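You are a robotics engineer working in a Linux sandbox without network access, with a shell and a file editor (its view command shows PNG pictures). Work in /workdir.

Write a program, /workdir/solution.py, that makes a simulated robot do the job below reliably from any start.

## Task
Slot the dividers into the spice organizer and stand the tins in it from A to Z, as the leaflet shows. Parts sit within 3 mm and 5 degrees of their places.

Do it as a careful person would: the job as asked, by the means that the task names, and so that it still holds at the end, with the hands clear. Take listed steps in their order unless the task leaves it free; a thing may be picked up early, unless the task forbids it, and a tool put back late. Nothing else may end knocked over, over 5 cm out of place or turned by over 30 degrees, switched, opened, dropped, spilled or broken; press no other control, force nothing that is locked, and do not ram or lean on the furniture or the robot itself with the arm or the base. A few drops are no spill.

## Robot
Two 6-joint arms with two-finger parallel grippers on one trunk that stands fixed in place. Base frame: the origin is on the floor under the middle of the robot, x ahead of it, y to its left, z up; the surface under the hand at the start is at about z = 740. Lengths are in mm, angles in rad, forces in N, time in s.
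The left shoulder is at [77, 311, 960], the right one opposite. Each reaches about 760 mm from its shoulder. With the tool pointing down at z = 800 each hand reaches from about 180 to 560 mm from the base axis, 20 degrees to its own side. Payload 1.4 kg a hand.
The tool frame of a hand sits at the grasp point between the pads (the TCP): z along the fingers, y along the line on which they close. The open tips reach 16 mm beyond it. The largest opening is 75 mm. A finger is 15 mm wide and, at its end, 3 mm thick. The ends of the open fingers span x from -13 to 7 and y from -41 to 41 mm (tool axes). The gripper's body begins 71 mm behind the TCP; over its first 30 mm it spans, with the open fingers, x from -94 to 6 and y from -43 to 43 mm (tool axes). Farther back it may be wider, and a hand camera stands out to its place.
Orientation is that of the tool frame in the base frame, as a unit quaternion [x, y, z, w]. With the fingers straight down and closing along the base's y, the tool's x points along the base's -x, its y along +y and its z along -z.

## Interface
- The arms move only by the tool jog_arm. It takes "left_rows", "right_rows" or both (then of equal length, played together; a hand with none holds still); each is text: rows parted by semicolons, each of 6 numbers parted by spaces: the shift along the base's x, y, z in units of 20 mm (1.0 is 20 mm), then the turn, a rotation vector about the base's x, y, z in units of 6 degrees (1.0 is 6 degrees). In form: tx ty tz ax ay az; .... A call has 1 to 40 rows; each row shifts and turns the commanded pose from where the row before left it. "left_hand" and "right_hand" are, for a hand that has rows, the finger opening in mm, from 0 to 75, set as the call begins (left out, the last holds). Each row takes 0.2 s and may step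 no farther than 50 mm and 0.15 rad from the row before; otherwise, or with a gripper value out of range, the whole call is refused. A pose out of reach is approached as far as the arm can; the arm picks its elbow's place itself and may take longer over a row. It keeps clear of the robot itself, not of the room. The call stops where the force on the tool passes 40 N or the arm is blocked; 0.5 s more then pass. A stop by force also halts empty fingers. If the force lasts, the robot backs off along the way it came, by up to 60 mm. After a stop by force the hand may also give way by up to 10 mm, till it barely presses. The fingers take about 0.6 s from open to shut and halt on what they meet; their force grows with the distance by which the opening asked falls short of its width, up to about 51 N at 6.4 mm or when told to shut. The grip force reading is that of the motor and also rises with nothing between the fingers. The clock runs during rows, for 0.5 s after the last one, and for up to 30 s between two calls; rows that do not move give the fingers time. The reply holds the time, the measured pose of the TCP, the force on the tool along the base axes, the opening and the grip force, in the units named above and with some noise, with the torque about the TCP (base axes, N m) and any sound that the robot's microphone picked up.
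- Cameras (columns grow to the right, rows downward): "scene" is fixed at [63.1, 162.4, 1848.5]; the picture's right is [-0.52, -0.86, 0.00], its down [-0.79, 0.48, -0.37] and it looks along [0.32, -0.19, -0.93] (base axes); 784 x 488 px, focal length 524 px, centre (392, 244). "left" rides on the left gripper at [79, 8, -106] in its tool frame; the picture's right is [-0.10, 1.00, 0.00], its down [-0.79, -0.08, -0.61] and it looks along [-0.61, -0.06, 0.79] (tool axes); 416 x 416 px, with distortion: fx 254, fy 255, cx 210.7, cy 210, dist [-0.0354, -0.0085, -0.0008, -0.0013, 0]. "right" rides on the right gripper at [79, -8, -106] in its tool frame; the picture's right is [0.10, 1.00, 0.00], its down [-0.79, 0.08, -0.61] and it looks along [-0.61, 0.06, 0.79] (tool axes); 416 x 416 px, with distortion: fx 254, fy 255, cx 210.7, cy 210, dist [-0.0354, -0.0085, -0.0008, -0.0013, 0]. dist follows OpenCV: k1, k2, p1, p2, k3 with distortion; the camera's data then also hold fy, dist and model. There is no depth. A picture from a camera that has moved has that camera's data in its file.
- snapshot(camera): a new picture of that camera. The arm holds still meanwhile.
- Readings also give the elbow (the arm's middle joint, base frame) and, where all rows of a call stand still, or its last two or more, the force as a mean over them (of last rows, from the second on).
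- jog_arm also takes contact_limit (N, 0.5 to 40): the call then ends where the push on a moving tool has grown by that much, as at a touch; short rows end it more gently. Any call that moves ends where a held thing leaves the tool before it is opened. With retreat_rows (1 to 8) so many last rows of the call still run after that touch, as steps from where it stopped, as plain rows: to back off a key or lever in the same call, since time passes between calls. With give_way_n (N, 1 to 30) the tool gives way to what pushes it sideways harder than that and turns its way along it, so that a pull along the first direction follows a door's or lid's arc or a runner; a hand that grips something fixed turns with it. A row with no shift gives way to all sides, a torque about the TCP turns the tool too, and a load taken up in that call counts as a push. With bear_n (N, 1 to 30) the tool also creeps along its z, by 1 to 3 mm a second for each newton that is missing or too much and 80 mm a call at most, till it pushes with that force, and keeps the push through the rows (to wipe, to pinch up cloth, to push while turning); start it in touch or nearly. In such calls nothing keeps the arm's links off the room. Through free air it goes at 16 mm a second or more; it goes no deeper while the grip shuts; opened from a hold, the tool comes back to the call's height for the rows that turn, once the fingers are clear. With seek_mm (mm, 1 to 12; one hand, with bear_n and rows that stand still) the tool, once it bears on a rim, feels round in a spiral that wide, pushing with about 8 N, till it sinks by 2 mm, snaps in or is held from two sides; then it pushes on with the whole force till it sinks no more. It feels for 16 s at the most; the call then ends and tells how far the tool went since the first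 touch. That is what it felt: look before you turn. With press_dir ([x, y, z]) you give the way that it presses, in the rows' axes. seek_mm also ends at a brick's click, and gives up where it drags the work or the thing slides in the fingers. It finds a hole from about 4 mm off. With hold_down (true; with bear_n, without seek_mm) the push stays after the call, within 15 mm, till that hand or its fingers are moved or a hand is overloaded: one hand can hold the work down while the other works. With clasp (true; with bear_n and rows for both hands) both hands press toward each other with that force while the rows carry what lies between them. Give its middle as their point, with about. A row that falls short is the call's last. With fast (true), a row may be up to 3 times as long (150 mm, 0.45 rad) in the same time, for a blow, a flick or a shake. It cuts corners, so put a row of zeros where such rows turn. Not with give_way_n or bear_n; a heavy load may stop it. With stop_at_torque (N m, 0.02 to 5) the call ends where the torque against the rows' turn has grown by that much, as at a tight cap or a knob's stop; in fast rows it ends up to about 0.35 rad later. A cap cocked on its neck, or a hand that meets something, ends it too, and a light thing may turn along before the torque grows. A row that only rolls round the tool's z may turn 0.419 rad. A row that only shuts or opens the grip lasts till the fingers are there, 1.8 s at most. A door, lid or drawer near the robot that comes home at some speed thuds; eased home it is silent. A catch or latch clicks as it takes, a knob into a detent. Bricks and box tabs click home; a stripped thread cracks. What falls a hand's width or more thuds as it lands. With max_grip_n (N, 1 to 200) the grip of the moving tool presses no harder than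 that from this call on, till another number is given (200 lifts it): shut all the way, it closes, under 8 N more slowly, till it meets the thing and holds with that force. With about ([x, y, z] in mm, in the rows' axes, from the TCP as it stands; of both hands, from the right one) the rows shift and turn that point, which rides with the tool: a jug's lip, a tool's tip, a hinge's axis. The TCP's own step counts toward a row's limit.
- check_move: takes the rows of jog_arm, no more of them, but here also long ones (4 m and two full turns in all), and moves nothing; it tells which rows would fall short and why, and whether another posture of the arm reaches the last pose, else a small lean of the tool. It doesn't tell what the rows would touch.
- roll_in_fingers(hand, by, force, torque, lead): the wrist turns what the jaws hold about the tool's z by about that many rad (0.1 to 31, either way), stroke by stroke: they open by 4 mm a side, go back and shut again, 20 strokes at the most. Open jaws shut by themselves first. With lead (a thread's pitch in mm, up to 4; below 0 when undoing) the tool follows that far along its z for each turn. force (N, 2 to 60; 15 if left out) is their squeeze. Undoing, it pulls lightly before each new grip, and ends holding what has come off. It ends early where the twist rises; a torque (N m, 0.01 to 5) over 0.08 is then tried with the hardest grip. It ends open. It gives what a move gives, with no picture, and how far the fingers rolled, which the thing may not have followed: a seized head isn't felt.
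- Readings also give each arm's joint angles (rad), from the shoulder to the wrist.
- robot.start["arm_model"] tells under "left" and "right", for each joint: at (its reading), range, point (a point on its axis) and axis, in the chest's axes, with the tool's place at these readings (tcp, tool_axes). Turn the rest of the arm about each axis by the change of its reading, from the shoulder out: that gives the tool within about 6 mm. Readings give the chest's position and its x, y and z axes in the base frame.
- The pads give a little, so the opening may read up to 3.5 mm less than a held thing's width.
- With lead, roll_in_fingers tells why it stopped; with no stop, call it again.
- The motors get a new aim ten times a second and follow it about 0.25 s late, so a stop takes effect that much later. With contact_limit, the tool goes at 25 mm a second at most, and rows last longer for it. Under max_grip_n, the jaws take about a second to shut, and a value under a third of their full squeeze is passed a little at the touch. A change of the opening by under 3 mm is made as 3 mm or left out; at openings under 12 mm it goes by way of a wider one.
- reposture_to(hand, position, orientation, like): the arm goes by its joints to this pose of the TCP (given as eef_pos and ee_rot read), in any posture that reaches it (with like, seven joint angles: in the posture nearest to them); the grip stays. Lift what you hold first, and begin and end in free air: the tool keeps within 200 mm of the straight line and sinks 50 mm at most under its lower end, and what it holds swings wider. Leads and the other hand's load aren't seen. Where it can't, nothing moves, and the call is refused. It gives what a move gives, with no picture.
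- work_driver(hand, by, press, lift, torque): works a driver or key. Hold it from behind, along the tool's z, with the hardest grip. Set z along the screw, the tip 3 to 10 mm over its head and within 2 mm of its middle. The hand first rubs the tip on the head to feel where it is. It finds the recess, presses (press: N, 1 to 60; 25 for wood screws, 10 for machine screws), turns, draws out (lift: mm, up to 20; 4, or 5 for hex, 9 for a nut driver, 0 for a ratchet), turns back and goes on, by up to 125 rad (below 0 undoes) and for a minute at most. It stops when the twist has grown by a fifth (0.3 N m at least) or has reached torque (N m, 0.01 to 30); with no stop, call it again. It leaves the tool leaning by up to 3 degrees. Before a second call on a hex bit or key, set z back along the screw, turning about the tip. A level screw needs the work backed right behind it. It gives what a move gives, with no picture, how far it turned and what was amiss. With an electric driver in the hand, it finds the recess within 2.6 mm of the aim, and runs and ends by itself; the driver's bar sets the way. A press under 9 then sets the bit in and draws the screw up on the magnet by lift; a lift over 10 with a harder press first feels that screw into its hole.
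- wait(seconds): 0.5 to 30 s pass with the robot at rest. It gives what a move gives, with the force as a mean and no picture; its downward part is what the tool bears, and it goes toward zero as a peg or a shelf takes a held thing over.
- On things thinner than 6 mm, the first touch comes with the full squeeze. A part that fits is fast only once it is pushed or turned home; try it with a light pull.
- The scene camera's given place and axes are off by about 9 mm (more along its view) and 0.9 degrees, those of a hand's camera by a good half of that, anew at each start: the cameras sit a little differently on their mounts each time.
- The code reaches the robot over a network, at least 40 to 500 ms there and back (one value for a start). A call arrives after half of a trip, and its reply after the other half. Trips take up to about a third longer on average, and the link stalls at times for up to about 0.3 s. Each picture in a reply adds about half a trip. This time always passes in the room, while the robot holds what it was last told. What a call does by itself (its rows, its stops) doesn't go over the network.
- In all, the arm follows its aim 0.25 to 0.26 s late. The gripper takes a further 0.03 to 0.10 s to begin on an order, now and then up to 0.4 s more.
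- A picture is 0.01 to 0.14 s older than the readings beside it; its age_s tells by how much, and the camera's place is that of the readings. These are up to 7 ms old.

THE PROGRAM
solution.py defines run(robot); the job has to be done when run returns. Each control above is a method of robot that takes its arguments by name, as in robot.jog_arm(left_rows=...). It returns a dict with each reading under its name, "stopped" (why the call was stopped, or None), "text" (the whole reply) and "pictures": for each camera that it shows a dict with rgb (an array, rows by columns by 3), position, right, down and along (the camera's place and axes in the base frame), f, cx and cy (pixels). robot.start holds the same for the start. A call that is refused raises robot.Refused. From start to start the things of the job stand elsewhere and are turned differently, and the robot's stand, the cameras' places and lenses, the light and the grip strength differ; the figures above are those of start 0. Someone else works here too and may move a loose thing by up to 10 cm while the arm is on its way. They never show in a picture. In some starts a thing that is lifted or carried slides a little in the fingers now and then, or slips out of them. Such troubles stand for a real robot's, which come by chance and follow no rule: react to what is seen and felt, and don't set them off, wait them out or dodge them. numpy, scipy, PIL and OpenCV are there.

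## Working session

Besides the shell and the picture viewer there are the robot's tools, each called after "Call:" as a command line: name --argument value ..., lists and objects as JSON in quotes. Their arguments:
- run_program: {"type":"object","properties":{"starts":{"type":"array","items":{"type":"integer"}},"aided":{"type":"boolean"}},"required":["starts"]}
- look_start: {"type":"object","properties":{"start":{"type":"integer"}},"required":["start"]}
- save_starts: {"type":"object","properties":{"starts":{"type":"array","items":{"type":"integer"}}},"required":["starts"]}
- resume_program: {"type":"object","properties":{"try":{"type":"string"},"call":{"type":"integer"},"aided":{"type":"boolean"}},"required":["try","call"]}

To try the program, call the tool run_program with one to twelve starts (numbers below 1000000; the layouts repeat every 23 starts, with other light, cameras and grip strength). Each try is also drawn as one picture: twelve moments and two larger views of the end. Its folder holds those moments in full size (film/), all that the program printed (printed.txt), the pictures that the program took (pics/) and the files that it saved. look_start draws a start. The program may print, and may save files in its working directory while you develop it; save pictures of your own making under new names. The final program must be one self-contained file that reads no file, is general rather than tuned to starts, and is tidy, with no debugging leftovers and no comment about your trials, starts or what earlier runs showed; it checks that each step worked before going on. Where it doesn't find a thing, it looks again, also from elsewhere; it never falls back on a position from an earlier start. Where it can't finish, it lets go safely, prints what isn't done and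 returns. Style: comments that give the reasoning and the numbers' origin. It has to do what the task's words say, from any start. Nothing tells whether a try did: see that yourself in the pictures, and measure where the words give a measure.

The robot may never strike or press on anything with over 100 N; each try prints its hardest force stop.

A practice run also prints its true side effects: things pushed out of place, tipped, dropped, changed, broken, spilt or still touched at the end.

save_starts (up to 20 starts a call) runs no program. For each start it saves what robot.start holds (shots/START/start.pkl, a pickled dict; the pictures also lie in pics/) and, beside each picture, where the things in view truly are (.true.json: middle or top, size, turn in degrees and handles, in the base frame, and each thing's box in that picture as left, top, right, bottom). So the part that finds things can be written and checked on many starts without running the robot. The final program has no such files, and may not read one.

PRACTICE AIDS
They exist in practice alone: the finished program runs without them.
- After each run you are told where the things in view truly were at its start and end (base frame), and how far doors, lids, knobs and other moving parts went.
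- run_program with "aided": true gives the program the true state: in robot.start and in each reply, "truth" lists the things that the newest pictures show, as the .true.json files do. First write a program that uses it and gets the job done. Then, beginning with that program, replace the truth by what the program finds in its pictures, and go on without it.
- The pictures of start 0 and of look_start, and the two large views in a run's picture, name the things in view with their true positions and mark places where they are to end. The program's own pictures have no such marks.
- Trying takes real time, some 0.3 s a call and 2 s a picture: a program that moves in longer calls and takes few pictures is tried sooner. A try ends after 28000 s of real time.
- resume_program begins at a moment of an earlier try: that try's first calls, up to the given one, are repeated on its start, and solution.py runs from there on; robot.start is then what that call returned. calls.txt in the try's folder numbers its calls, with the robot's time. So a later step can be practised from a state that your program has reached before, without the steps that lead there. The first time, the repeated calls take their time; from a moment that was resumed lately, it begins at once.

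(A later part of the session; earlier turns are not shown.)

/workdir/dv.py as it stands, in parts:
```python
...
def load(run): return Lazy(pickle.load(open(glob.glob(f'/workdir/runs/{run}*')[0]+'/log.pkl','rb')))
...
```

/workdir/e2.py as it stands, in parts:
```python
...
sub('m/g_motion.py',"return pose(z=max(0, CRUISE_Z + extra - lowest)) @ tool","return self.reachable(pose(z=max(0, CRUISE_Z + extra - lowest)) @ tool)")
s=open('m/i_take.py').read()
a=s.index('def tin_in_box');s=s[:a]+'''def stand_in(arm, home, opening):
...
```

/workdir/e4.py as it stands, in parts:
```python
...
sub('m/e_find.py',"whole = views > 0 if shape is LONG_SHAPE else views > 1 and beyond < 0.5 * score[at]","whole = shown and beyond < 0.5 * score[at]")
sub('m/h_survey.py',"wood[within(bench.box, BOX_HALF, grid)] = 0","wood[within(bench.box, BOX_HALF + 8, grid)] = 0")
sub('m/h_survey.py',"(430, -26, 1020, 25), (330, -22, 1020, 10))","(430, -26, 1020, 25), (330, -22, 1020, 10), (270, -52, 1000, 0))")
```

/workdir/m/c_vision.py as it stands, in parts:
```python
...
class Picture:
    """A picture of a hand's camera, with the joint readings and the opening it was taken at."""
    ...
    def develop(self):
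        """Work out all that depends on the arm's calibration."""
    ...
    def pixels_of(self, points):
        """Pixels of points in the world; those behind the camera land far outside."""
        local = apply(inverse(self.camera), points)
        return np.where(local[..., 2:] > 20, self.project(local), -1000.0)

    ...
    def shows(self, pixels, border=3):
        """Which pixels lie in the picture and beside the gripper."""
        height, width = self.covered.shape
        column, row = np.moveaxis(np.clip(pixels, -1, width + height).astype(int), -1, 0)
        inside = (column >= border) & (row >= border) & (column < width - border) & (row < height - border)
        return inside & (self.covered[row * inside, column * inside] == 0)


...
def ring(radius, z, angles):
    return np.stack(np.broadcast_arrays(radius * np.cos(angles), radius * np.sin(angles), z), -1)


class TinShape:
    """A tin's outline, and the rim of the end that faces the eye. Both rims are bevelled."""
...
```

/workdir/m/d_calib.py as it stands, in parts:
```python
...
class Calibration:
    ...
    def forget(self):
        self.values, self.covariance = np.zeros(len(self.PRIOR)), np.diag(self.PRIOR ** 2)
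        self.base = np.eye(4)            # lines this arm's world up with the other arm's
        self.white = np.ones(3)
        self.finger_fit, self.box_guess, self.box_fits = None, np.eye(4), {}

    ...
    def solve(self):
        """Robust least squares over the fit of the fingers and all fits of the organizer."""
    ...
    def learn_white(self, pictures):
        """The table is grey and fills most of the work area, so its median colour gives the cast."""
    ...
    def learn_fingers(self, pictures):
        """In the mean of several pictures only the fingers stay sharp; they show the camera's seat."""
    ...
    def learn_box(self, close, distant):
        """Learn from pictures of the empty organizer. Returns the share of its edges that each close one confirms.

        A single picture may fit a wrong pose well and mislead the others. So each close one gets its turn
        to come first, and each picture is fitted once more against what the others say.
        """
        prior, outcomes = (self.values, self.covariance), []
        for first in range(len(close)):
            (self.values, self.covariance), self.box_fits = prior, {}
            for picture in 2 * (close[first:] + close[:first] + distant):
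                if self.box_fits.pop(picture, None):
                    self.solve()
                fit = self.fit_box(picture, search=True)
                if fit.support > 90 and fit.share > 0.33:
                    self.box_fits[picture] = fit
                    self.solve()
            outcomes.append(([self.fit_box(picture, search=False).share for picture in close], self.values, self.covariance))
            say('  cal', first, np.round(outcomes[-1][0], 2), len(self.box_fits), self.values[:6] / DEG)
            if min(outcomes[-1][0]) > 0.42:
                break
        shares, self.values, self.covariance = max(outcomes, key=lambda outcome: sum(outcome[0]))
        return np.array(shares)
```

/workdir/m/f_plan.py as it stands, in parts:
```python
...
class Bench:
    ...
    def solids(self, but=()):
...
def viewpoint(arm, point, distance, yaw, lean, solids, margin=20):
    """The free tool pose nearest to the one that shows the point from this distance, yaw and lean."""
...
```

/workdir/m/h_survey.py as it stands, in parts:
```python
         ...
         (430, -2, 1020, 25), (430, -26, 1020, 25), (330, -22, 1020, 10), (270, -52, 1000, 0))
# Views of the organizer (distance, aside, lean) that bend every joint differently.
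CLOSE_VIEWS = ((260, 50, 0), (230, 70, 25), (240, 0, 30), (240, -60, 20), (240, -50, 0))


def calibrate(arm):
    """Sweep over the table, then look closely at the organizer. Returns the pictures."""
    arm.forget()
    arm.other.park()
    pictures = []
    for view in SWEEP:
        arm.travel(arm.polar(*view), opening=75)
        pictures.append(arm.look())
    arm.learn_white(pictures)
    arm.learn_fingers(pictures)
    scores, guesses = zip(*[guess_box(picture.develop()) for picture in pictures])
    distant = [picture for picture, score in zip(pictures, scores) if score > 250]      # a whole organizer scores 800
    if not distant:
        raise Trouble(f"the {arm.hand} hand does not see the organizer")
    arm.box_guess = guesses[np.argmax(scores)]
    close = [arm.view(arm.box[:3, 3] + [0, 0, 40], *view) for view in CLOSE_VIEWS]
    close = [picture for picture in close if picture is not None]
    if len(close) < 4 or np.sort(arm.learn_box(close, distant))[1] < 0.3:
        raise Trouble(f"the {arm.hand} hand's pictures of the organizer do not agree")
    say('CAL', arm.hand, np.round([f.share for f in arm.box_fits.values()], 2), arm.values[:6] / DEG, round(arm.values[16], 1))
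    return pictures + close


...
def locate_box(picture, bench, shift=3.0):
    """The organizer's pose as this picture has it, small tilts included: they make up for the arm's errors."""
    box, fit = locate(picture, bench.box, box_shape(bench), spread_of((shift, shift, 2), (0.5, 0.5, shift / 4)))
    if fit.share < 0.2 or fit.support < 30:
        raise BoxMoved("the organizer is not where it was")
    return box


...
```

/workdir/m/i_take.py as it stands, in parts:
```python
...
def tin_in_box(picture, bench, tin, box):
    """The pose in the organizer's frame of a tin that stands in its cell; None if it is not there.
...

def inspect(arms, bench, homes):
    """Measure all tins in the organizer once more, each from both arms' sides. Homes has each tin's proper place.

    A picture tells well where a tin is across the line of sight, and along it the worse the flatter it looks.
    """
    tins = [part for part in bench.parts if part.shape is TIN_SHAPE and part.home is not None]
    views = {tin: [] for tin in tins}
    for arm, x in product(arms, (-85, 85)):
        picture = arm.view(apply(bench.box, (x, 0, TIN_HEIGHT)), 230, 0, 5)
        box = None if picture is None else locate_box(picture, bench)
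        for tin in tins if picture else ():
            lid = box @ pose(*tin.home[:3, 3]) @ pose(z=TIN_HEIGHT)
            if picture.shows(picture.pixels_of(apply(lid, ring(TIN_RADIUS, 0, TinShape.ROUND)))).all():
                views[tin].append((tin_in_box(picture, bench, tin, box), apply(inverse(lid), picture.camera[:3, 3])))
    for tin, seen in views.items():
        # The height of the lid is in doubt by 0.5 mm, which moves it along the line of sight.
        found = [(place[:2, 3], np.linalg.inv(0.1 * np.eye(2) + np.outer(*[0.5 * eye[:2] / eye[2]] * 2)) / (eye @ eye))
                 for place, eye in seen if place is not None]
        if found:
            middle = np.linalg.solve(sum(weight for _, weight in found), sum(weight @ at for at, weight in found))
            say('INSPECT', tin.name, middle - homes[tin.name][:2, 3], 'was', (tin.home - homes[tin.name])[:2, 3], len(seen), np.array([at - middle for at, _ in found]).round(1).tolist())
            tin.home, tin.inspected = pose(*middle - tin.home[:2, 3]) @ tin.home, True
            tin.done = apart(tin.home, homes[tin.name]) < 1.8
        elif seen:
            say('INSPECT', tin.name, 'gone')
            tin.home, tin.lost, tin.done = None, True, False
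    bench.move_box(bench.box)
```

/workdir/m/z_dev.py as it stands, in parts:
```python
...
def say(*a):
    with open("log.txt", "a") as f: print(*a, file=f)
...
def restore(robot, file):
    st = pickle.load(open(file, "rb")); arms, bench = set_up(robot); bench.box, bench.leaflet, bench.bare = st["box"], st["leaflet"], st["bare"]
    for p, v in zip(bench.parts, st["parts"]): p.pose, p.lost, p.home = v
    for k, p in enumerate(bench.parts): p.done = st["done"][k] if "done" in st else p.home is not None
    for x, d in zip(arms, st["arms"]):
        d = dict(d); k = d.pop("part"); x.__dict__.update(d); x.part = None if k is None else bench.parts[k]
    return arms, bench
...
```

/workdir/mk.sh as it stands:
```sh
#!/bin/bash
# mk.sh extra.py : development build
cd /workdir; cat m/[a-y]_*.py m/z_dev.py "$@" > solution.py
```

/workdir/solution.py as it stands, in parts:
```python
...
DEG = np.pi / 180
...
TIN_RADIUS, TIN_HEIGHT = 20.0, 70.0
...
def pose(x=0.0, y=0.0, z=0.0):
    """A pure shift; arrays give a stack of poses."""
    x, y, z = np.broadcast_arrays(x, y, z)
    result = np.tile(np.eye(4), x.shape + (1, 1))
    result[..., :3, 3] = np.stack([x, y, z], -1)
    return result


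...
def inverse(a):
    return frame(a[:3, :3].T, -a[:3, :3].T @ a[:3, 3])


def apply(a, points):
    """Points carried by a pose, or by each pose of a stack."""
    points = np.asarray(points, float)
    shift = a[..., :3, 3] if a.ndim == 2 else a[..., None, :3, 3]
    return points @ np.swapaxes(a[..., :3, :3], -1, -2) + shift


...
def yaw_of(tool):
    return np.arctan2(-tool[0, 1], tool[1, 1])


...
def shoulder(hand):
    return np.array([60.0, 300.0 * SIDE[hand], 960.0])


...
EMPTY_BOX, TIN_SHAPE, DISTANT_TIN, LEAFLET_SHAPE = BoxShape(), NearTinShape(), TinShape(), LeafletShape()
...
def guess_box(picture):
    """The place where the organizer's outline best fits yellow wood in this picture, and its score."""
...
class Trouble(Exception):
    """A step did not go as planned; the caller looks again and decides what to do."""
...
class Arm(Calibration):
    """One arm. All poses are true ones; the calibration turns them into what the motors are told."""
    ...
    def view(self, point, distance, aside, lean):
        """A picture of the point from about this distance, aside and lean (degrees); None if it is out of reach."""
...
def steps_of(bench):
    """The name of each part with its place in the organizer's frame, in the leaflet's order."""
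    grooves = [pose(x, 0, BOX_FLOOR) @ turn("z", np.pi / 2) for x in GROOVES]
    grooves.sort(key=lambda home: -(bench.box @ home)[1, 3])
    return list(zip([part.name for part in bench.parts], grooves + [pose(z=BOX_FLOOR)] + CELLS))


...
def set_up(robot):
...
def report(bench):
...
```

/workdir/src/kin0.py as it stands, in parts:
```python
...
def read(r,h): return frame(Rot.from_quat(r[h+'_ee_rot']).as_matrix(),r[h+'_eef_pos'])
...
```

View /workdir/v/a.png

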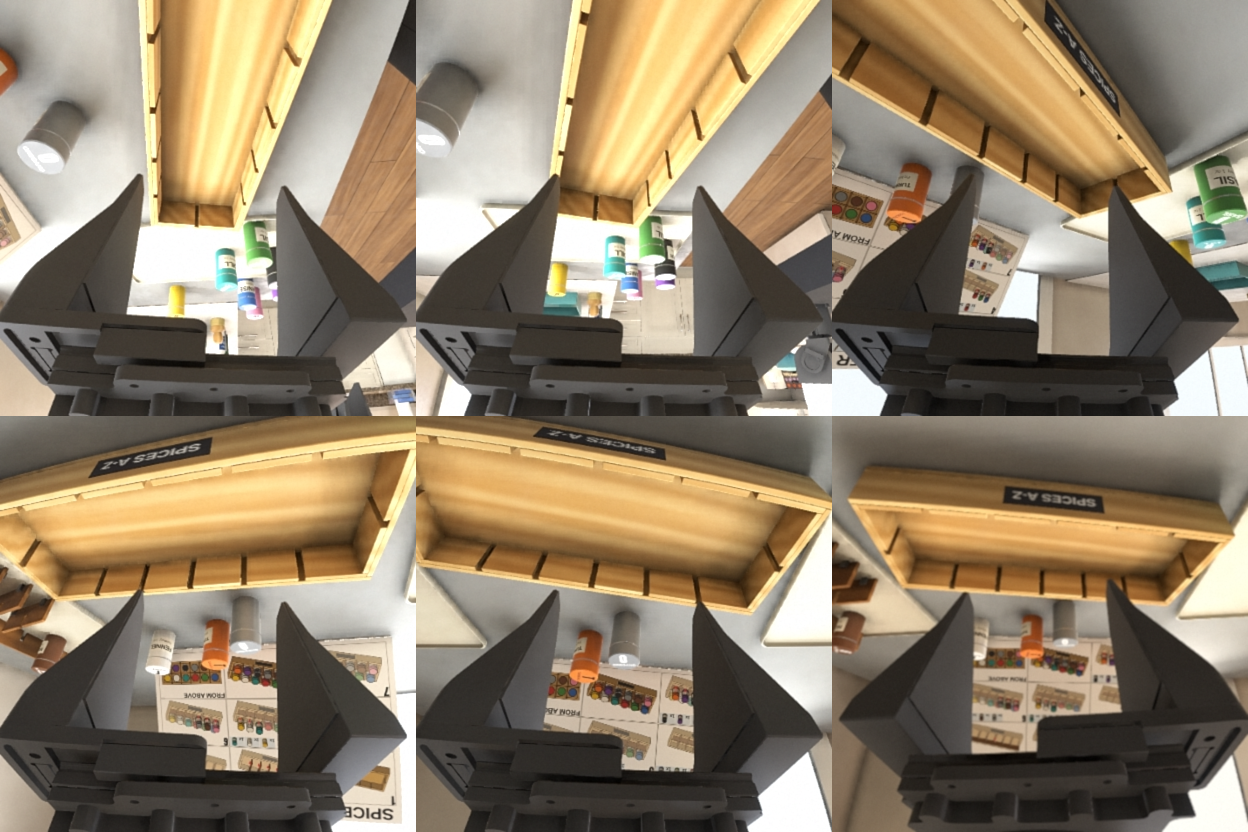

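```bash
cd /workdir && cp -r m m_old7 && python3 - <<'E'
import re
def sub(f,a,b):
    s=open(f).read(); assert s.count(a)==1,(f,a); open(f,'w').write(s.replace(a,b))
sub('m/h_survey.py','''# Views of the organizer (distance, aside, lean) that bend every joint differently.
CLOSE_VIEWS = ((260, 50, 0), (230, 70, 25), (240, 0, 30), (240, -60, 20), (240, -50, 0))
''','''# Views of the organizer (distance, aside, lean) that bend every joint differently. Glare can wash out
# its edges from some sides, so a second set stands by.
CLOSE_VIEWS = (((260, 50, 0), (230, 70, 25), (240, 0, 30), (240, -60, 20), (240, -50, 0)),
               ((270, 25, 15), (280, 0, 0), (240, -25, 15)))
''')
sub('m/h_survey.py','''    close = [arm.view(arm.box[:3, 3] + [0, 0, 40], *view) for view in CLOSE_VIEWS]
    close = [picture for picture in close if picture is not None]
    if len(close) < 4 or np.sort(arm.learn_box(close, distant))[1] < 0.3:
        raise Trouble(f"the {arm.hand} hand's pictures of the organizer do not agree")
    say('CAL', arm.hand, np.round([f.share for f in arm.box_fits.values()], 2), arm.values[:6] / DEG, round(arm.values[16], 1))
    return pictures + close
''','''    middle, close = arm.box[:3, 3] + [0, 0, 40], []
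    for views in CLOSE_VIEWS:
        close += [picture for picture in (arm.view(middle, *view) for view in views) if picture is not None]
        if len(close) >= 4 and (arm.learn_box(close, distant) >= 0.3).sum() >= max(4, len(close) - 3):
            say('CAL', arm.hand, np.round([f.share for f in arm.box_fits.values()], 2), arm.values[:6] / DEG, round(arm.values[16], 1))
            return pictures + close
    raise Trouble(f"the {arm.hand} hand's pictures of the organizer do not agree")
''')
sub('m/d_calib.py','''        prior, outcomes = (self.values, self.covariance), []
''','''        self.box_fits = {}
        self.solve()
        prior, outcomes = (self.values, self.covariance), []
''')
sub('m/i_take.py','''def inspect(arms, bench, homes):
    """Measure all tins in the organizer once more, each from both arms' sides. Homes has each tin's proper place.

    A picture tells well where a tin is across the line of sight, and along it the worse the flatter it looks.
    """
    tins = [part for part in bench.parts if part.shape is TIN_SHAPE and part.home is not None]
    views = {tin: [] for tin in tins}
    for arm, x in product(arms, (-85, 85)):
        picture = arm.view(apply(bench.box, (x, 0, TIN_HEIGHT)), 230, 0, 5)
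        box = None if picture is None else locate_box(picture, bench)
        for tin in tins if picture else ():
            lid = box @ pose(*tin.home[:3, 3]) @ pose(z=TIN_HEIGHT)
            if picture.shows(picture.pixels_of(apply(lid, ring(TIN_RADIUS, 0, TinShape.ROUND)))).all():
                views[tin].append((tin_in_box(picture, bench, tin, box), apply(inverse(lid), picture.camera[:3, 3])))
    for tin, seen in views.items():
''','''def measure_tins(arm, x, y, views):
    """Look at this spot of the organizer. For each tin in sight, note where it is and from where it was seen."""
    bench = arm.bench
    picture = arm.view(apply(bench.box, (x, y, TIN_HEIGHT)), 230, 0, 5)
    box = None if picture is None else locate_box(picture, bench)
    for tin in views if picture else ():
        lid = box @ pose(*tin.home[:3, 3]) @ pose(z=TIN_HEIGHT)
        if picture.shows(picture.pixels_of(apply(lid, ring(TIN_RADIUS, 0, TinShape.ROUND)))).all():
            views[tin].append((tin_in_box(picture, bench, tin, box), apply(inverse(lid), picture.camera[:3, 3])))


def inspect(arms, bench, homes):
    """Measure all tins in the organizer once more, each from both arms' sides. Homes has each tin's proper place.

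    A picture tells well where a tin is across the line of sight, and along it the worse the flatter it looks.
    """
    views = {part: [] for part in bench.parts if part.shape is TIN_SHAPE and part.home is not None}
    for arm in arms:
        counts = {tin: len(seen) for tin, seen in views.items()}
        for x in (-85, 85):
            measure_tins(arm, x, 0, views)
        for tin, seen in views.items():
            if len(seen) == counts[tin]:         # out of the picture or behind a finger, so it gets a look of its own
                with suppress(Trouble):
                    measure_tins(arm, *tin.home[:2, 3], views)
    for tin, seen in views.items():
''')
E
grep -n "def viewpoint" -A22 m/f_plan.py; grep -n "class Picture" -A62 m/c_vision.py | head -90
./mk.sh; cp solution.py dv_new.py; cp final_v3.py solution.py
cat > t102.py <<'E'
import pickle,numpy as np,types,time
import dv_new as S
from dv_new import *
S.say=lambda *a: print(*a)
start=pickle.load(open('shots/0/start.pkl','rb'))
robot=types.SimpleNamespace(start=start)
arms,bench=restore(robot,'runs/065_start184/cp653.pkl')
L=pickle.load(open('runs/065_start184/log.pkl','rb'))
tins=[p for p in bench.parts if p.shape is TIN_SHAPE]
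for l in L[-4:]:
    arm=[a for a in arms if a.hand==l['hand']][0]
    p=Picture(arm,l['data'],l['opening']); box=locate_box(p,bench); out=[]
    for tin in tins:
        lid = box @ pose(*tin.home[:3, 3]) @ pose(z=TIN_HEIGHT)
        if p.shows(p.pixels_of(apply(lid, ring(TIN_RADIUS, 0, TinShape.ROUND)))).all():
            out.append((tin.name[:3],apply(inverse(lid), p.camera[:3, 3]).round().astype(int).tolist()))
    print(l['hand'],l['tag'],out)
for arm in arms:
  for tin in [tins[i] for i in (0,5,6,11)]:
    point=apply(bench.box,(*tin.home[:2,3],TIN_HEIGHT)); outward=np.arctan2(*(point-shoulder(arm.hand))[1::-1])
    tool=viewpoint(arm,point,230,outward,5*DEG,bench.solids())
    print(arm.hand,tin.name,None if tool is None else ((tool@arm.mount)[:3,3]-point).round(), None if tool is None else tool[2,3].round())
# calibration: same result as before on the same pictures?
L=pickle.load(open('runs/065_start186/log.pkl','rb'))[13:]
arm=arms[1]; arm.forget(); P=[Picture(arm,l['data'],l['opening']) for l in L]
arm.learn_white(P[:8]); arm.learn_fingers(P[:8]); sc,gs=zip(*[guess_box(p.develop()) for p in P[:8]]); arm.box_guess=gs[np.argmax(sc)]
dist=[p for p,s in zip(P,sc) if s>250]; v=arm.values.copy()
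print(arm.learn_box(P[8:],dist)); print(arm.learn_box(P[8:],dist), arm.box[:3,3])
for views in CLOSE_VIEWS:
  for d,a,le in views:
    point=arm.box[:3,3]+[0,0,40]; outward=np.arctan2(*(point-shoulder(arm.hand))[1::-1])
    tool=viewpoint(arm,point,d,outward+a*DEG,le*DEG,[])
    print(d,a,le,None if tool is None else (tool[:3,3].round(), round(yaw_of(tool)/DEG)))
E
timeout 200 python3 t102.py
```

```text
162:def viewpoint(arm, point, distance, yaw, lean, solids, margin=20):
163-    """The free tool pose nearest to the one that shows the point from this distance, yaw and lean."""
164-    further, turned, leans = np.meshgrid(np.arange(0, 161, 20), np.arange(-90, 91, 10) * DEG, np.arange(0, 61, 7.5) * DEG)
165-    hands = hand_pose(np.zeros(3), yaw + turned, leans)
166-    aimed = arm.mount[:3, 3] + (distance + further)[..., None] * SIGHT
167-    tools = pose(*np.moveaxis(point - (hands[..., :3, :3] @ aimed[..., None])[..., 0], -1, 0)) @ hands
168-    costs = posture_cost(arm, tools) + (further / 50) ** 2 + (turned / (20 * DEG)) ** 2 + ((leans - lean) / (20 * DEG)) ** 2
169-    for best in np.argsort(costs, axis=None)[:np.isfinite(costs).sum()]:
170-        tool = tools.reshape(-1, 4, 4)[best]
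171-        spheres = hand_spheres(75)
172-        lowest = (apply(tool, spheres[:, :3])[:, 2] - spheres[:, 3]).min()
173-        if lowest > CRUISE_Z and arm_clearance(arm.hand, tool, spheres, solids) > margin:
174-            return tool
175-    return None
29:class Picture:
30-    """A picture of a hand's camera, with the joint readings and the opening it was taken at."""
31-
32-    def __init__(self, arm, data, opening):
33-        self.arm, self.opening = arm, opening
34-        self.raw = cv2.GaussianBlur(np.asarray(data["rgb"], np.float32), (0, 0), 0.5)
35-        self.focal = np.array([data["f"], data.get("fy", data["f"])])
36-        self.centre = np.array([data["cx"], data["cy"]]) - 0.3      # fits best with pixels counted from 0
37-        self.lens = data.get("dist", [0.0] * 5)
38-        axes = Rotation.from_matrix(np.transpose([data["right"], data["down"], data["along"]])).as_matrix()
39-        self.joints = joints_for(arm.hand, frame(axes, data["position"]) @ inverse(nominal_mount(arm.hand)))
40-        self.develop()
41-
42-    def develop(self):
43-        """Work out all that depends on the arm's calibration."""
44-        self.rgb = self.raw * self.arm.white.astype(np.float32)
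45-        self.tool = self.arm.tool_at(self.joints)
46-        self.camera = self.tool @ self.arm.mount
47-        self.covered = np.zeros(self.raw.shape[:2], np.uint8)
48-        self.cover_hand(self.tool, self.opening)
49-        return self
50-
51-    def cover_part(self, shape, place):
52-        self.cover(place, corners_of((*-shape.half, 0), (*shape.half, shape.height)))
53-
54-    def cover_hand(self, tool, opening, sides=(1, -1)):
55-        for side in sides:
56-            self.cover(tool, on_finger(FINGER_CORNERS, opening, side))
57-        self.cover(tool, corners_of((-94, -47, -90), (9, 47, -63)))
58-
59-    def cover(self, place, corners):
60-        """Leave out the pixels behind a convex solid with these corners in its own frame."""
61-        pixels = self.project(apply(inverse(self.camera) @ place, corners))
62-        hull = cv2.convexHull(np.round(pixels).astype(np.int32))
63-        cv2.fillConvexPoly(self.covered, hull, 1)
64-        cv2.polylines(self.covered, [hull], True, 1, 6)
65-
66-    def project(self, points):
67-        """Pixels of points in the camera's frame."""
68-        depth = np.maximum(points[..., 2], 1.0)
69-        x, y = points[..., 0] / depth, points[..., 1] / depth
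70-        k1, k2, p1, p2, k3 = self.lens
71-        r = np.minimum(x * x + y * y, 2.0)       # beyond the picture's corner the polynomial folds back
72-        gain = 1 + r * (k1 + r * (k2 + r * k3))
73-        bent = np.stack([x * gain + 2 * p1 * x * y + p2 * (r + 2 * x * x),
74-                         y * gain + p1 * (r + 2 * y * y) + 2 * p2 * x * y], -1)
75-        return bent * self.focal + self.centre
76-
77-    def pixels_of(self, points):
78-        """Pixels of points in the world; those behind the camera land far outside."""
79-        local = apply(inverse(self.camera), points)
80-        return np.where(local[..., 2:] > 20, self.project(local), -1000.0)
81-
82-    def rays(self, pixels):
83-        """The directions in the world in which these pixels look."""
84-        rays = np.concatenate([(pixels - self.centre) / self.focal, np.ones_like(pixels[..., :1])], -1)
85-        for _ in range(3):
86-            rays[..., :2] += (pixels - self.project(100 * rays)) / self.focal
87-        return rays @ self.camera[:3, :3].T
88-
89-    def on_level(self, pixels, z):
90-        """The points at this height that the pixels show; very far ones for pixels that look past that level."""
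91-        rays = self.rays(pixels)
   fit BoxShape  0.55 84 [-2.45  0.14  1.09  0.31 -0.    0.11]
left view<inspect [('ani', [231, 59, 114]), ('bas', [173, 59, 114]), ('chi', [118, 60, 114]), ('mac', [229, 114, 114]), ('nut', [173, 114, 114]), ('ore', [119, 114, 114]), ('pep', [65, 114, 114])]
   fit BoxShape  0.56 233 [-2.55 -0.46  0.02  0.31 -0.16 -0.  ]
left view<inspect [('dil', [169, 53, 179]), ('fen', [112, 51, 179]), ('gin', [59, 51, 179]), ('ore', [223, 107, 179]), ('pep', [169, 107, 179]), ('sum', [114, 107, 179]), ('tur', [58, 108, 179])]
   fit BoxShape  0.56 247 [-1.28 -0.6   0.12  0.32  0.17  0.14]
right view<inspect [('ani', [49, 80, 193]), ('bas', [-8, 80, 193]), ('chi', [-63, 81, 193]), ('dil', [-116, 80, 193]), ('nut', [-8, 135, 193]), ('ore', [-62, 135, 193]), ('sum', [-171, 135, 193])]
   fit BoxShape  0.54 175 [-1.31 -1.48  0.69  0.46 -0.11  0.02]
right view<inspect [('dil', [12, 71, 194]), ('fen', [-45, 70, 194]), ('gin', [-98, 70, 194]), ('ore', [65, 126, 194]), ('pep', [11, 126, 194]), ('sum', [-43, 126, 194]), ('tur', [-99, 126, 194])]
left anise tin [-108.  181.  134.] 910.0
left ginger tin [-75.  76. 204.] 919.0
left mace tin [-120.  171.   97.] 890.0
left turmeric tin [-101.   84.  188.] 917.0
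right anise tin [-106.   -6.  204.] 925.0
right ginger tin [-77. -73. 204.] 925.0
right mace tin [-106.   -8.  204.] 925.0
right turmeric tin [-101.  -85.  188.] 921.0
  cal 0 [0.2  0.3  0.63 0.43 0.61] 6 [ 0.04 -1.09 -0.26  2.76 -0.05 -0.42]
  cal 1 [0.2  0.3  0.63 0.43 0.61] 6 [ 0.04 -1.09 -0.26  2.76 -0.05 -0.42]
  cal 2 [0.1  0.23 0.63 0.43 0.61] 5 [ 0.03 -0.14 -0.38  2.66  0.31 -0.01]
  cal 3 [0.1  0.23 0.63 0.43 0.61] 5 [ 0.03 -0.15 -0.38  2.66  0.32 -0.01]
  cal 4 [0.1  0.23 0.63 0.43 0.61] 5 [ 0.03 -0.15 -0.38  2.66  0.33 -0.01]
[0.2  0.3  0.63 0.43 0.61]
  cal 0 [0.2  0.3  0.63 0.43 0.61] 6 [ 0.04 -1.09 -0.26  2.76 -0.05 -0.42]
  cal 1 [0.2  0.3  0.63 0.43 0.61] 6 [ 0.04 -1.09 -0.26  2.76 -0.05 -0.42]
  cal 2 [0.1  0.23 0.63 0.43 0.61] 5 [ 0.03 -0.14 -0.38  2.66  0.31 -0.01]
  cal 3 [0.1  0.23 0.63 0.43 0.61] 5 [ 0.03 -0.15 -0.38  2.66  0.32 -0.01]
  cal 4 [0.1  0.23 0.63 0.43 0.61] 5 [ 0.03 -0.15 -0.38  2.66  0.33 -0.01]
[0.2  0.3  0.63 0.43 0.61] [456.46 -75.66 740.  ]
260 50 0 (array([ 443., -105.,  919.]), 80)
230 70 25 (array([ 456., -123.,  884.]), 100)
240 0 30 (array([ 394., -102.,  884.]), 30)
240 -60 20 (array([415., -42., 891.]), -30)
240 -50 0 (array([438., -60., 901.]), -20)
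270 25 15 (array([ 418., -116.,  922.]), 55)
280 0 0 (array([417., -89., 937.]), 30)
240 -25 15 (array([418., -71., 897.]), 5)
```

```bash
cd /workdir && python3 mkfinal.py && cp solution.py final_v4.py && diff final_v3.py final_v4.py; cat > t103.py <<'E'
import pickle,numpy as np,types
import dv_new as D, final_v4 as S
start=pickle.load(open('shots/0/start.pkl','rb'))
st=pickle.load(open('runs/065_start184/cp653.pkl','rb')); L=pickle.load(open('runs/065_start184/log.pkl','rb'))[-4:]
arms,bench=S.set_up(types.SimpleNamespace(start=start)); bench.box=st['box']
for p,v in zip(bench.parts,st['parts']): p.pose,p.lost,p.home=v; p.done=True
for x,d in zip(arms,st['arms']): d=dict(d); d.pop('part'); x.__dict__.update(d)
Q=list(L)
def view(self,point,*a):
    print(self.hand,point.round())
    if Q and Q[0]['hand']==self.hand: l=Q.pop(0); return S.Picture(self,l['data'],l['opening'])
S.Arm.view=view
S.inspect(arms,bench,dict(S.steps_of(bench))); S.report(bench)
E
timeout 100 python3 t103.py
```

```text
unused top []
unused in edges {'eye'}
unused in edges {'eye'}
long [] lines 2748
719a720,721
>         self.box_fits = {}
>         self.solve()
1679,1680c1681,1684
< # Views of the organizer (distance, aside, lean) that bend every joint differently.
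< CLOSE_VIEWS = ((260, 50, 0), (230, 70, 25), (240, 0, 30), (240, -60, 20), (240, -50, 0))
---
> # Views of the organizer (distance, aside, lean) that bend every joint differently. Glare can wash out
> # its edges from some sides, so a second set stands by.
> CLOSE_VIEWS = (((260, 50, 0), (230, 70, 25), (240, 0, 30), (240, -60, 20), (240, -50, 0)),
>                ((270, 25, 15), (280, 0, 0), (240, -25, 15)))
1698,1702c1702,1707
<     close = [arm.view(arm.box[:3, 3] + [0, 0, 40], *view) for view in CLOSE_VIEWS]
<     close = [picture for picture in close if picture is not None]
<     if len(close) < 4 or np.sort(arm.learn_box(close, distant))[1] < 0.3:
<         raise Trouble(f"the {arm.hand} hand's pictures of the organizer do not agree")
<     return pictures + close
---
>     middle, close = arm.box[:3, 3] + [0, 0, 40], []
>     for views in CLOSE_VIEWS:
>         close += [picture for picture in (arm.view(middle, *view) for view in views) if picture is not None]
>         if len(close) >= 4 and (arm.learn_box(close, distant) >= 0.3).sum() >= max(4, len(close) - 3):
>             return pictures + close
>     raise Trouble(f"the {arm.hand} hand's pictures of the organizer do not agree")
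2081a2087,2097
> def measure_tins(arm, x, y, views):
>     """Look at this spot of the organizer. For each tin in sight, note where it is and from where it was seen."""
>     bench = arm.bench
>     picture = arm.view(apply(bench.box, (x, y, TIN_HEIGHT)), 230, 0, 5)
>     box = None if picture is None else locate_box(picture, bench)
>     for tin in views if picture else ():
>         lid = box @ pose(*tin.home[:3, 3]) @ pose(z=TIN_HEIGHT)
>         if picture.shows(picture.pixels_of(apply(lid, ring(TIN_RADIUS, 0, TinShape.ROUND)))).all():
>             views[tin].append((tin_in_box(picture, bench, tin, box), apply(inverse(lid), picture.camera[:3, 3])))
> 
> 
2087,2095c2103,2111
<     tins = [part for part in bench.parts if part.shape is TIN_SHAPE and part.home is not None]
<     views = {tin: [] for tin in tins}
<     for arm, x in product(arms, (-85, 85)):
<         picture = arm.view(apply(bench.box, (x, 0, TIN_HEIGHT)), 230, 0, 5)
<         box = None if picture is None else locate_box(picture, bench)
<         for tin in tins if picture else ():
<             lid = box @ pose(*tin.home[:3, 3]) @ pose(z=TIN_HEIGHT)
<             if picture.shows(picture.pixels_of(apply(lid, ring(TIN_RADIUS, 0, TinShape.ROUND)))).all():
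<                 views[tin].append((tin_in_box(picture, bench, tin, box), apply(inverse(lid), picture.camera[:3, 3])))
---
>     views = {part: [] for part in bench.parts if part.shape is TIN_SHAPE and part.home is not None}
>     for arm in arms:
>         counts = {tin: len(seen) for tin, seen in views.items()}
>         for x in (-85, 85):
>             measure_tins(arm, x, 0, views)
>         for tin, seen in views.items():
>             if len(seen) == counts[tin]:         # out of the picture or behind a finger, so it gets a look of its own
>                 with suppress(Trouble):
>                     measure_tins(arm, *tin.home[:2, 3], views)
left [ 425. -223.  810.]
left [400. -55. 810.]
right [ 425. -223.  810.]
right [400. -55. 810.]
right [ 461. -271.  810.]
All dividers and tins are in. The ginger tin is farthest from its place, by 1.7 mm.
```

Call:
run_program --starts '[207,209,188,189,191,194,198,200]'

```text
start 207: the program ran to its end; ended at 1584 s after 617 calls; force stops 0; side effects: none; picture: runs/067_start207/film.png
truly, at the start (base frame, mm): spice organizer middle [408.0, -142.0, 764.0], turned 99.0 degrees; short divider middle [307.0, -440.0, 764.0], turned -90.0 degrees; short divider middle [343.0, -440.0, 764.0], turned -90.0 degrees; short divider middle [379.0, -440.0, 764.0], turned -90.0 degrees; short divider middle [415.0, -440.0, 764.0], turned -90.0 degrees; short divider middle [451.0, -440.0, 764.0], turned -90.0 degrees; long divider middle [449.0, -548.0, 764.0], turned 0.0 degrees; anise tin middle [682.0, 105.0, 775.0], turned 100.0 degrees; basil tin middle [567.0, 232.0, 779.0], turned -173.0 degrees; chili tin middle [563.0, -414.0, 779.0], turned 144.0 degrees; dill tin middle [417.0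, 188.0, 779.0], turned 39.0 degrees; fennel tin middle [564.0, -478.0, 779.0], turned -171.0 degrees; ginger tin middle [312.0, 164.0, 779.0], turned -142.0 degrees; mace tin middle [572.0, -180.0, 775.0], turned -56.0 degrees; nutmeg tin middle [584.0, -336.0, 775.0], turned 97.0 degrees; oregano tin middle [566.0, 398.0, 775.0], turned 159.0 degrees
truly, at the end (base frame, mm): spice organizer middle [408.0, -142.0, 764.0], turned 98.0 degrees; short divider middle [392.0, -33.0, 769.0], turned 9.0 degrees; short divider middle [400.0, -88.0, 769.0], turned 8.0 degrees; short divider middle [408.0, -142.0, 769.0], turned 8.0 degrees; short divider middle [417.0, -196.0, 769.0], turned 8.0 degrees; short divider middle [425.0, -251.0, 769.0], turned 8.0 degrees; long divider middle [408.0, -142.0, 769.0], turned 99.0 degrees; anise tin middle [402.0, -284.0, 784.0], turned 80.0 degrees; basil tin middle [393.0, -228.0, 784.0], turned 162.0 degrees; chili tin middle [386.0, -174.0, 784.0], turned 160.0 degrees; dill tin middle [378.0, -118.0, 784.0], turned 17.0 degrees; fennel tin middle [369.0, -65.0, 784.0], turned 175.0 degrees; ginger tin middle [360.0, -10.0, 784.0], turned -156.0 degrees; mace tin middle [456.0, -275.0, 784.0], turned -101.0 degrees; nutmeg tin middle [448.0, -219.0, 784.0], turned 68.0 degrees; oregano tin middle [438.0, -165.0, 784.0], turned 86.0 degrees
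All dividers and tins are in. The oregano tin is farthest from its place, by 1.5 mm.

start 209: the program ran to its end; ended at 1457 s after 568 calls; force stops 0; side effects: none; picture: runs/067_start209/film.png
truly, at the start (base frame, mm): spice organizer middle [469.0, -76.0, 764.0], turned -103.0 degrees; short divider middle [376.0, -389.0, 764.0], turned -90.0 degrees; short divider middle [412.0, -389.0, 764.0], turned -90.0 degrees; short divider middle [448.0, -388.0, 764.0], turned -90.0 degrees; short divider middle [484.0, -388.0, 764.0], turned -90.0 degrees; short divider middle [520.0, -388.0, 764.0], turned -90.0 degrees; long divider middle [519.0, -496.0, 764.0], turned 0.0 degrees; anise tin middle [431.0, 371.0, 775.0], turned -12.0 degrees; basil tin middle [419.0, 157.0, 779.0], turned -71.0 degrees; chili tin middle [491.0, -591.0, 775.0], turned 47.0 degrees; dill tin middle [472.0, 240.0, 779.0], turned -38.0 degrees; fennel tin middle [669.0, -230.0, 775.0], turned -123.0 degrees; ginger tin middle [598.0, 412.0, 775.0], turned 162.0 degrees; mace tin middle [411.0, 445.0, 775.0], turned 162.0 degrees; nutmeg tin middle [614.0, -452.0, 779.0], turned -41.0 degrees; oregano tin middle [630.0, -65.0, 775.0], turned 89.0 degrees
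truly, at the end (base frame, mm): spice organizer middle [468.0, -76.0, 764.0], turned -103.0 degrees; short divider middle [494.0, 31.0, 769.0], turned -13.0 degrees; short divider middle [481.0, -22.0, 769.0], turned -13.0 degrees; short divider middle [468.0, -76.0, 769.0], turned -13.0 degrees; short divider middle [455.0, -129.0, 769.0], turned -13.0 degrees; short divider middle [443.0, -183.0, 769.0], turned -13.0 degrees; long divider middle [468.0, -76.0, 769.0], turned 77.0 degrees; anise tin middle [527.0, 50.0, 784.0], turned -92.0 degrees; basil tin middle [514.0, -2.0, 784.0], turned -93.0 degrees; chili tin middle [501.0, -55.0, 784.0], turned 116.0 degrees; dill tin middle [488.0, -109.0, 784.0], turned -52.0 degrees; fennel tin middle [476.0, -161.0, 784.0], turned -98.0 degrees; ginger tin middle [463.0, -216.0, 784.0], turned 126.0 degrees; mace tin middle [472.0, 64.0, 784.0], turned 81.0 degrees; nutmeg tin middle [462.0, 12.0, 784.0], turned 6.0 degrees; oregano tin middle [448.0, -43.0, 784.0], turned 76.0 degrees
All dividers and tins are in. The nutmeg tin is farthest from its place, by 1.7 mm.

start 188: the program ran to its end; ended at 1648 s after 685 calls; force stops 0; side effects: none; picture: runs/067_start188/film.png
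truly, at the start (base frame, mm): spice organizer middle [431.0, -103.0, 764.0], turned 81.0 degrees; short divider middle [320.0, -390.0, 764.0], turned -90.0 degrees; short divider middle [356.0, -390.0, 764.0], turned -90.0 degrees; short divider middle [392.0, -390.0, 764.0], turned -90.0 degrees; short divider middle [428.0, -390.0, 764.0], turned -90.0 degrees; short divider middle [464.0, -390.0, 764.0], turned -90.0 degrees; long divider middle [462.0, -498.0, 764.0], turned 0.0 degrees; anise tin middle [369.0, 284.0, 779.0], turned -118.0 degrees; basil tin middle [595.0, -92.0, 775.0], turned -18.0 degrees; chili tin middle [548.0, -333.0, 779.0], turned -135.0 degrees; dill tin middle [503.0, 240.0, 779.0], turned 123.0 degrees; fennel tin middle [583.0, -567.0, 775.0], turned 173.0 degrees; ginger tin middle [356.0, 407.0, 775.0], turned 148.0 degrees; mace tin middle [289.0, -130.0, 775.0], turned -152.0 degrees; nutmeg tin middle [504.0, -651.0, 775.0], turned -77.0 degrees; oregano tin middle [430.0, 143.0, 779.0], turned 26.0 degrees
truly, at the end (base frame, mm): spice organizer middle [430.0, -103.0, 764.0], turned 81.0 degrees; short divider middle [449.0, 5.0, 769.0], turned -9.0 degrees; short divider middle [439.0, -49.0, 769.0], turned -9.0 degrees; short divider middle [431.0, -103.0, 769.0], turned -10.0 degrees; short divider middle [422.0, -158.0, 769.0], turned -10.0 degrees; short divider middle [412.0, -212.0, 769.0], turned -9.0 degrees; long divider middle [430.0, -104.0, 769.0], turned 81.0 degrees; anise tin middle [382.0, -235.0, 784.0], turned 157.0 degrees; basil tin middle [391.0, -181.0, 784.0], turned -92.0 degrees; chili tin middle [399.0, -126.0, 784.0], turned -100.0 degrees; dill tin middle [408.0, -73.0, 784.0], turned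 76.0 degrees; fennel tin middle [416.0, -18.0, 784.0], turned -107.0 degrees; ginger tin middle [425.0, 37.0, 784.0], turned 54.0 degrees; mace tin middle [436.0, -245.0, 784.0], turned -139.0 degrees; nutmeg tin middle [443.0, -191.0, 784.0], turned -39.0 degrees; oregano tin middle [453.0, -134.0, 784.0], turned 9.0 degrees
the sumac tin slipped out of the fingers
All dividers and tins are in. The nutmeg tin is farthest from its place, by 1.7 mm.

start 189: the program ran to its end; ended at 1668 s after 603 calls; force stops 0; side effects: none; picture: runs/067_start189/film.png
truly, at the start (base frame, mm): spice organizer middle [411.0, -56.0, 764.0], turned -41.0 degrees; short divider middle [260.0, -364.0, 764.0], turned -88.0 degrees; short divider middle [296.0, -363.0, 764.0], turned -88.0 degrees; short divider middle [332.0, -362.0, 764.0], turned -88.0 degrees; short divider middle [368.0, -361.0, 764.0], turned -88.0 degrees; short divider middle [404.0, -360.0, 764.0], turned -88.0 degrees; long divider middle [405.0, -468.0, 764.0], turned 2.0 degrees; anise tin middle [667.0, 407.0, 775.0], turned -120.0 degrees; basil tin middle [302.0, 218.0, 779.0], turned -91.0 degrees; chili tin middle [329.0, -524.0, 775.0], turned -4.0 degrees; dill tin middle [412.0, 290.0, 779.0], turned -67.0 degrees; fennel tin middle [532.0, -414.0, 779.0], turned 147.0 degrees; ginger tin middle [526.0, 455.0, 775.0], turned -66.0 degrees; mace tin middle [369.0, 204.0, 779.0], turned 35.0 degrees; nutmeg tin middle [481.0, -347.0, 779.0], turned 180.0 degrees; oregano tin middle [294.0, 341.0, 779.0], turned -107.0 degrees
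truly, at the end (base frame, mm): spice organizer middle [411.0, -56.0, 764.0], turned -41.0 degrees; short divider middle [328.0, 17.0, 769.0], turned 49.0 degrees; short divider middle [369.0, -19.0, 769.0], turned 49.0 degrees; short divider middle [411.0, -56.0, 769.0], turned 49.0 degrees; short divider middle [453.0, -92.0, 769.0], turned 49.0 degrees; short divider middle [495.0, -128.0, 769.0], turned 49.0 degrees; long divider middle [411.0, -55.0, 769.0], turned -41.0 degrees; anise tin middle [326.0, 54.0, 784.0], turned 147.0 degrees; basil tin middle [368.0, 18.0, 784.0], turned -102.0 degrees; chili tin middle [408.0, -17.0, 784.0], turned 46.0 degrees; dill tin middle [450.0, -54.0, 784.0], turned -63.0 degrees; fennel tin middle [492.0, -90.0, 784.0], turned 173.0 degrees; ginger tin middle [533.0, -124.0, 784.0], turned -145.0 degrees; mace tin middle [289.0, 14.0, 784.0], turned -19.0 degrees; nutmeg tin middle [331.0, -23.0, 784.0], turned -161.0 degrees; oregano tin middle [371.0, -60.0, 784.0], turned 130.0 degrees
All dividers and tins are in. The oregano tin is farthest from its place, by 1.6 mm.

start 191: the program ran to its end; ended at 2772 s after 909 calls; force stops 0; side effects: none; picture: runs/067_start191/film.png
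truly, at the start (base frame, mm): spice organizer middle [459.0, -194.0, 764.0], turned -91.0 degrees; short divider middle [267.0, -504.0, 764.0], turned -88.0 degrees; short divider middle [303.0, -503.0, 764.0], turned -88.0 degrees; short divider middle [339.0, -502.0, 764.0], turned -88.0 degrees; short divider middle [375.0, -501.0, 764.0], turned -88.0 degrees; short divider middle [411.0, -499.0, 764.0], turned -88.0 degrees; long divider middle [412.0, -607.0, 764.0], turned 2.0 degrees; anise tin middle [346.0, -64.0, 775.0], turned -178.0 degrees; basil tin middle [271.0, -56.0, 775.0], turned 83.0 degrees; chili tin middle [275.0, -358.0, 775.0], turned -121.0 degrees; dill tin middle [428.0, 184.0, 779.0], turned 0.0 degrees; fennel tin middle [475.0, -440.0, 779.0], turned -56.0 degrees; ginger tin middle [449.0, 332.0, 775.0], turned 24.0 degrees; mace tin middle [305.0, -165.0, 775.0], turned 137.0 degrees; nutmeg tin middle [249.0, -293.0, 775.0], turned 87.0 degrees; oregano tin middle [235.0, -132.0, 775.0], turned 25.0 degrees
truly, at the end (base frame, mm): spice organizer middle [459.0, -194.0, 764.0], turned -91.0 degrees; short divider middle [462.0, -85.0, 769.0], turned -1.0 degrees; short divider middle [461.0, -139.0, 769.0], turned -1.0 degrees; short divider middle [460.0, -194.0, 769.0], turned -1.0 degrees; short divider middle [458.0, -249.0, 769.0], turned -1.0 degrees; short divider middle [457.0, -304.0, 769.0], turned -1.0 degrees; long divider middle [459.0, -195.0, 769.0], turned 89.0 degrees; anise tin middle [492.0, -58.0, 784.0], turned -154.0 degrees; basil tin middle [489.0, -113.0, 784.0], turned 66.0 degrees; chili tin middle [487.0, -167.0, 784.0], turned -26.0 degrees; dill tin middle [486.0, -222.0, 784.0], turned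 -11.0 degrees; fennel tin middle [485.0, -278.0, 784.0], turned -80.0 degrees; ginger tin middle [484.0, -332.0, 784.0], turned -138.0 degrees; mace tin middle [435.0, -56.0, 784.0], turned 150.0 degrees; nutmeg tin middle [288.0, -341.0, 760.0], turned 39.0 degrees; oregano tin middle [433.0, -167.0, 784.0], turned 23.0 degrees
the nutmeg tin slipped out of the fingers
there is no free way for the right arm
there is no free way for the right arm
there is no free way for the right arm
there is no free way for the right arm
Not done: nutmeg tin

start 194: the program ran to its end; ended at 1613 s after 642 calls; force stops 0; side effects: none; picture: runs/067_start194/film.png
truly, at the start (base frame, mm): spice organizer middle [366.0, -116.0, 764.0], turned -141.0 degrees; short divider middle [204.0, -375.0, 764.0], turned -89.0 degrees; short divider middle [240.0, -375.0, 764.0], turned -89.0 degrees; short divider middle [276.0, -374.0, 764.0], turned -89.0 degrees; short divider middle [312.0, -373.0, 764.0], turned -89.0 degrees; short divider middle [348.0, -373.0, 764.0], turned -89.0 degrees; long divider middle [348.0, -481.0, 764.0], turned 1.0 degrees; anise tin middle [488.0, 84.0, 775.0], turned -107.0 degrees; basil tin middle [333.0, 374.0, 775.0], turned -56.0 degrees; chili tin middle [561.0, -601.0, 775.0], turned -144.0 degrees; dill tin middle [378.0, 272.0, 779.0], turned -81.0 degrees; fennel tin middle [486.0, -435.0, 779.0], turned -25.0 degrees; mace tin middle [399.0, 84.0, 775.0], turned -60.0 degrees; nutmeg tin middle [420.0, -358.0, 779.0], turned -60.0 degrees; oregano tin middle [279.0, 447.0, 775.0], turned -115.0 degrees; pepper tin middle [290.0, 237.0, 779.0], turned 16.0 degrees
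truly, at the end (base frame, mm): spice organizer middle [366.0, -116.0, 764.0], turned -141.0 degrees; short divider middle [452.0, -47.0, 769.0], turned 129.0 degrees; short divider middle [409.0, -82.0, 769.0], turned -51.0 degrees; short divider middle [366.0, -116.0, 769.0], turned -51.0 degrees; short divider middle [323.0, -151.0, 769.0], turned -52.0 degrees; short divider middle [280.0, -185.0, 769.0], turned -51.0 degrees; long divider middle [365.0, -116.0, 769.0], turned 39.0 degrees; anise tin middle [490.0, -50.0, 784.0], turned -152.0 degrees; basil tin middle [446.0, -86.0, 784.0], turned -107.0 degrees; chili tin middle [405.0, -120.0, 784.0], turned -121.0 degrees; dill tin middle [362.0, -155.0, 784.0], turned -87.0 degrees; fennel tin middle [319.0, -190.0, 784.0], turned 6.0 degrees; ginger tin middle [275.0, -223.0, 784.0], turned 86.0 degrees; mace tin middle [457.0, -9.0, 784.0], turned -36.0 degrees; nutmeg tin middle [412.0, -42.0, 784.0], turned 24.0 degrees; oregano tin middle [369.0, -77.0, 784.0], turned 149.0 degrees
All dividers and tins are in. The basil tin is farthest from its place, by 1.3 mm.

start 198: the program ran to its end; ended at 2019 s after 750 calls; force stops 0; side effects: none; picture: runs/067_start198/film.png
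truly, at the start (base frame, mm): spice organizer middle [510.0, -19.0, 764.0], turned -91.0 degrees; short divider middle [353.0, -329.0, 764.0], turned -90.0 degrees; short divider middle [389.0, -329.0, 764.0], turned -90.0 degrees; short divider middle [425.0, -329.0, 764.0], turned -90.0 degrees; short divider middle [461.0, -329.0, 764.0], turned -90.0 degrees; short divider middle [497.0, -330.0, 764.0], turned -90.0 degrees; long divider middle [494.0, -438.0, 764.0], turned 0.0 degrees; anise tin middle [440.0, 226.0, 779.0], turned 20.0 degrees; basil tin middle [350.0, -35.0, 775.0], turned 82.0 degrees; chili tin middle [363.0, -108.0, 775.0], turned -123.0 degrees; dill tin middle [466.0, 334.0, 779.0], turned 29.0 degrees; fennel tin middle [811.0, -310.0, 775.0], turned 85.0 degrees; ginger tin middle [355.0, 110.0, 775.0], turned -129.0 degrees; mace tin middle [665.0, 33.0, 775.0], turned 177.0 degrees; nutmeg tin middle [397.0, -183.0, 775.0], turned -155.0 degrees; oregano tin middle [545.0, 363.0, 779.0], turned -153.0 degrees
truly, at the end (base frame, mm): spice organizer middle [509.0, -19.0, 764.0], turned -91.0 degrees; short divider middle [511.0, 91.0, 769.0], turned -1.0 degrees; short divider middle [510.0, 36.0, 769.0], turned 179.0 degrees; short divider middle [509.0, -19.0, 769.0], turned 179.0 degrees; short divider middle [508.0, -74.0, 769.0], turned -1.0 degrees; short divider middle [507.0, -129.0, 769.0], turned -1.0 degrees; long divider middle [509.0, -19.0, 769.0], turned 89.0 degrees; anise tin middle [539.0, 117.0, 784.0], turned -11.0 degrees; basil tin middle [538.0, 64.0, 784.0], turned 80.0 degrees; chili tin middle [538.0, 8.0, 784.0], turned -101.0 degrees; dill tin middle [537.0, -47.0, 784.0], turned -39.0 degrees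; fennel tin middle [536.0, -102.0, 784.0], turned 136.0 degrees; ginger tin middle [535.0, -157.0, 784.0], turned -145.0 degrees; mace tin middle [484.0, 120.0, 784.0], turned 138.0 degrees; nutmeg tin middle [483.0, 64.0, 784.0], turned -126.0 degrees; oregano tin middle [482.0, 9.0, 784.0], turned 153.0 degrees
the fingers missed the short divider
the short divider is not where it was
the fennel tin is harder to reach than it seemed
the mace tin is not where it was
the organizer is not where it was
the organizer is not where it was
the organizer is nowhere to be seen
All dividers and tins are in. The anise tin is farthest from its place, by 1.6 mm.

start 200: the program ran to its end; ended at 1769 s after 654 calls; force stops 0; side effects: none; picture: runs/067_start200/film.png
truly, at the start (base frame, mm): spice organizer middle [454.0, -162.0, 764.0], turned -117.0 degrees; short divider middle [370.0, -440.0, 764.0], turned -90.0 degrees; short divider middle [406.0, -440.0, 764.0], turned -90.0 degrees; short divider middle [442.0, -440.0, 764.0], turned -90.0 degrees; short divider middle [478.0, -440.0, 764.0], turned -90.0 degrees; short divider middle [514.0, -440.0, 764.0], turned -90.0 degrees; long divider middle [512.0, -548.0, 764.0], turned 0.0 degrees; anise tin middle [721.0, 338.0, 775.0], turned 86.0 degrees; basil tin middle [425.0, 320.0, 775.0], turned -161.0 degrees; chili tin middle [667.0, -175.0, 775.0], turned 93.0 degrees; dill tin middle [468.0, 239.0, 779.0], turned -14.0 degrees; fennel tin middle [577.0, -480.0, 779.0], turned -9.0 degrees; ginger tin middle [361.0, 320.0, 775.0], turned 165.0 degrees; mace tin middle [545.0, 254.0, 779.0], turned -112.0 degrees; nutmeg tin middle [619.0, -662.0, 775.0], turned -111.0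 degrees; oregano tin middle [492.0, 126.0, 779.0], turned -147.0 degrees
truly, at the end (base frame, mm): spice organizer middle [453.0, -162.0, 764.0], turned -117.0 degrees; short divider middle [503.0, -64.0, 769.0], turned -27.0 degrees; short divider middle [479.0, -113.0, 769.0], turned -27.0 degrees; short divider middle [454.0, -162.0, 769.0], turned -27.0 degrees; short divider middle [429.0, -211.0, 769.0], turned -27.0 degrees; short divider middle [404.0, -259.0, 769.0], turned -27.0 degrees; long divider middle [453.0, -162.0, 769.0], turned 63.0 degrees; anise tin middle [542.0, -52.0, 784.0], turned 21.0 degrees; basil tin middle [516.0, -101.0, 784.0], turned 165.0 degrees; chili tin middle [491.0, -148.0, 784.0], turned 96.0 degrees; dill tin middle [466.0, -198.0, 784.0], turned -42.0 degrees; fennel tin middle [441.0, -248.0, 784.0], turned 31.0 degrees; ginger tin middle [415.0, -298.0, 784.0], turned 122.0 degrees; mace tin middle [492.0, -27.0, 784.0], turned -177.0 degrees; nutmeg tin middle [468.0, -76.0, 784.0], turned -63.0 degrees; oregano tin middle [442.0, -125.0, 784.0], turned -176.0 degrees
All dividers and tins are in. The chili tin is farthest from its place, by 1.7 mm.
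```

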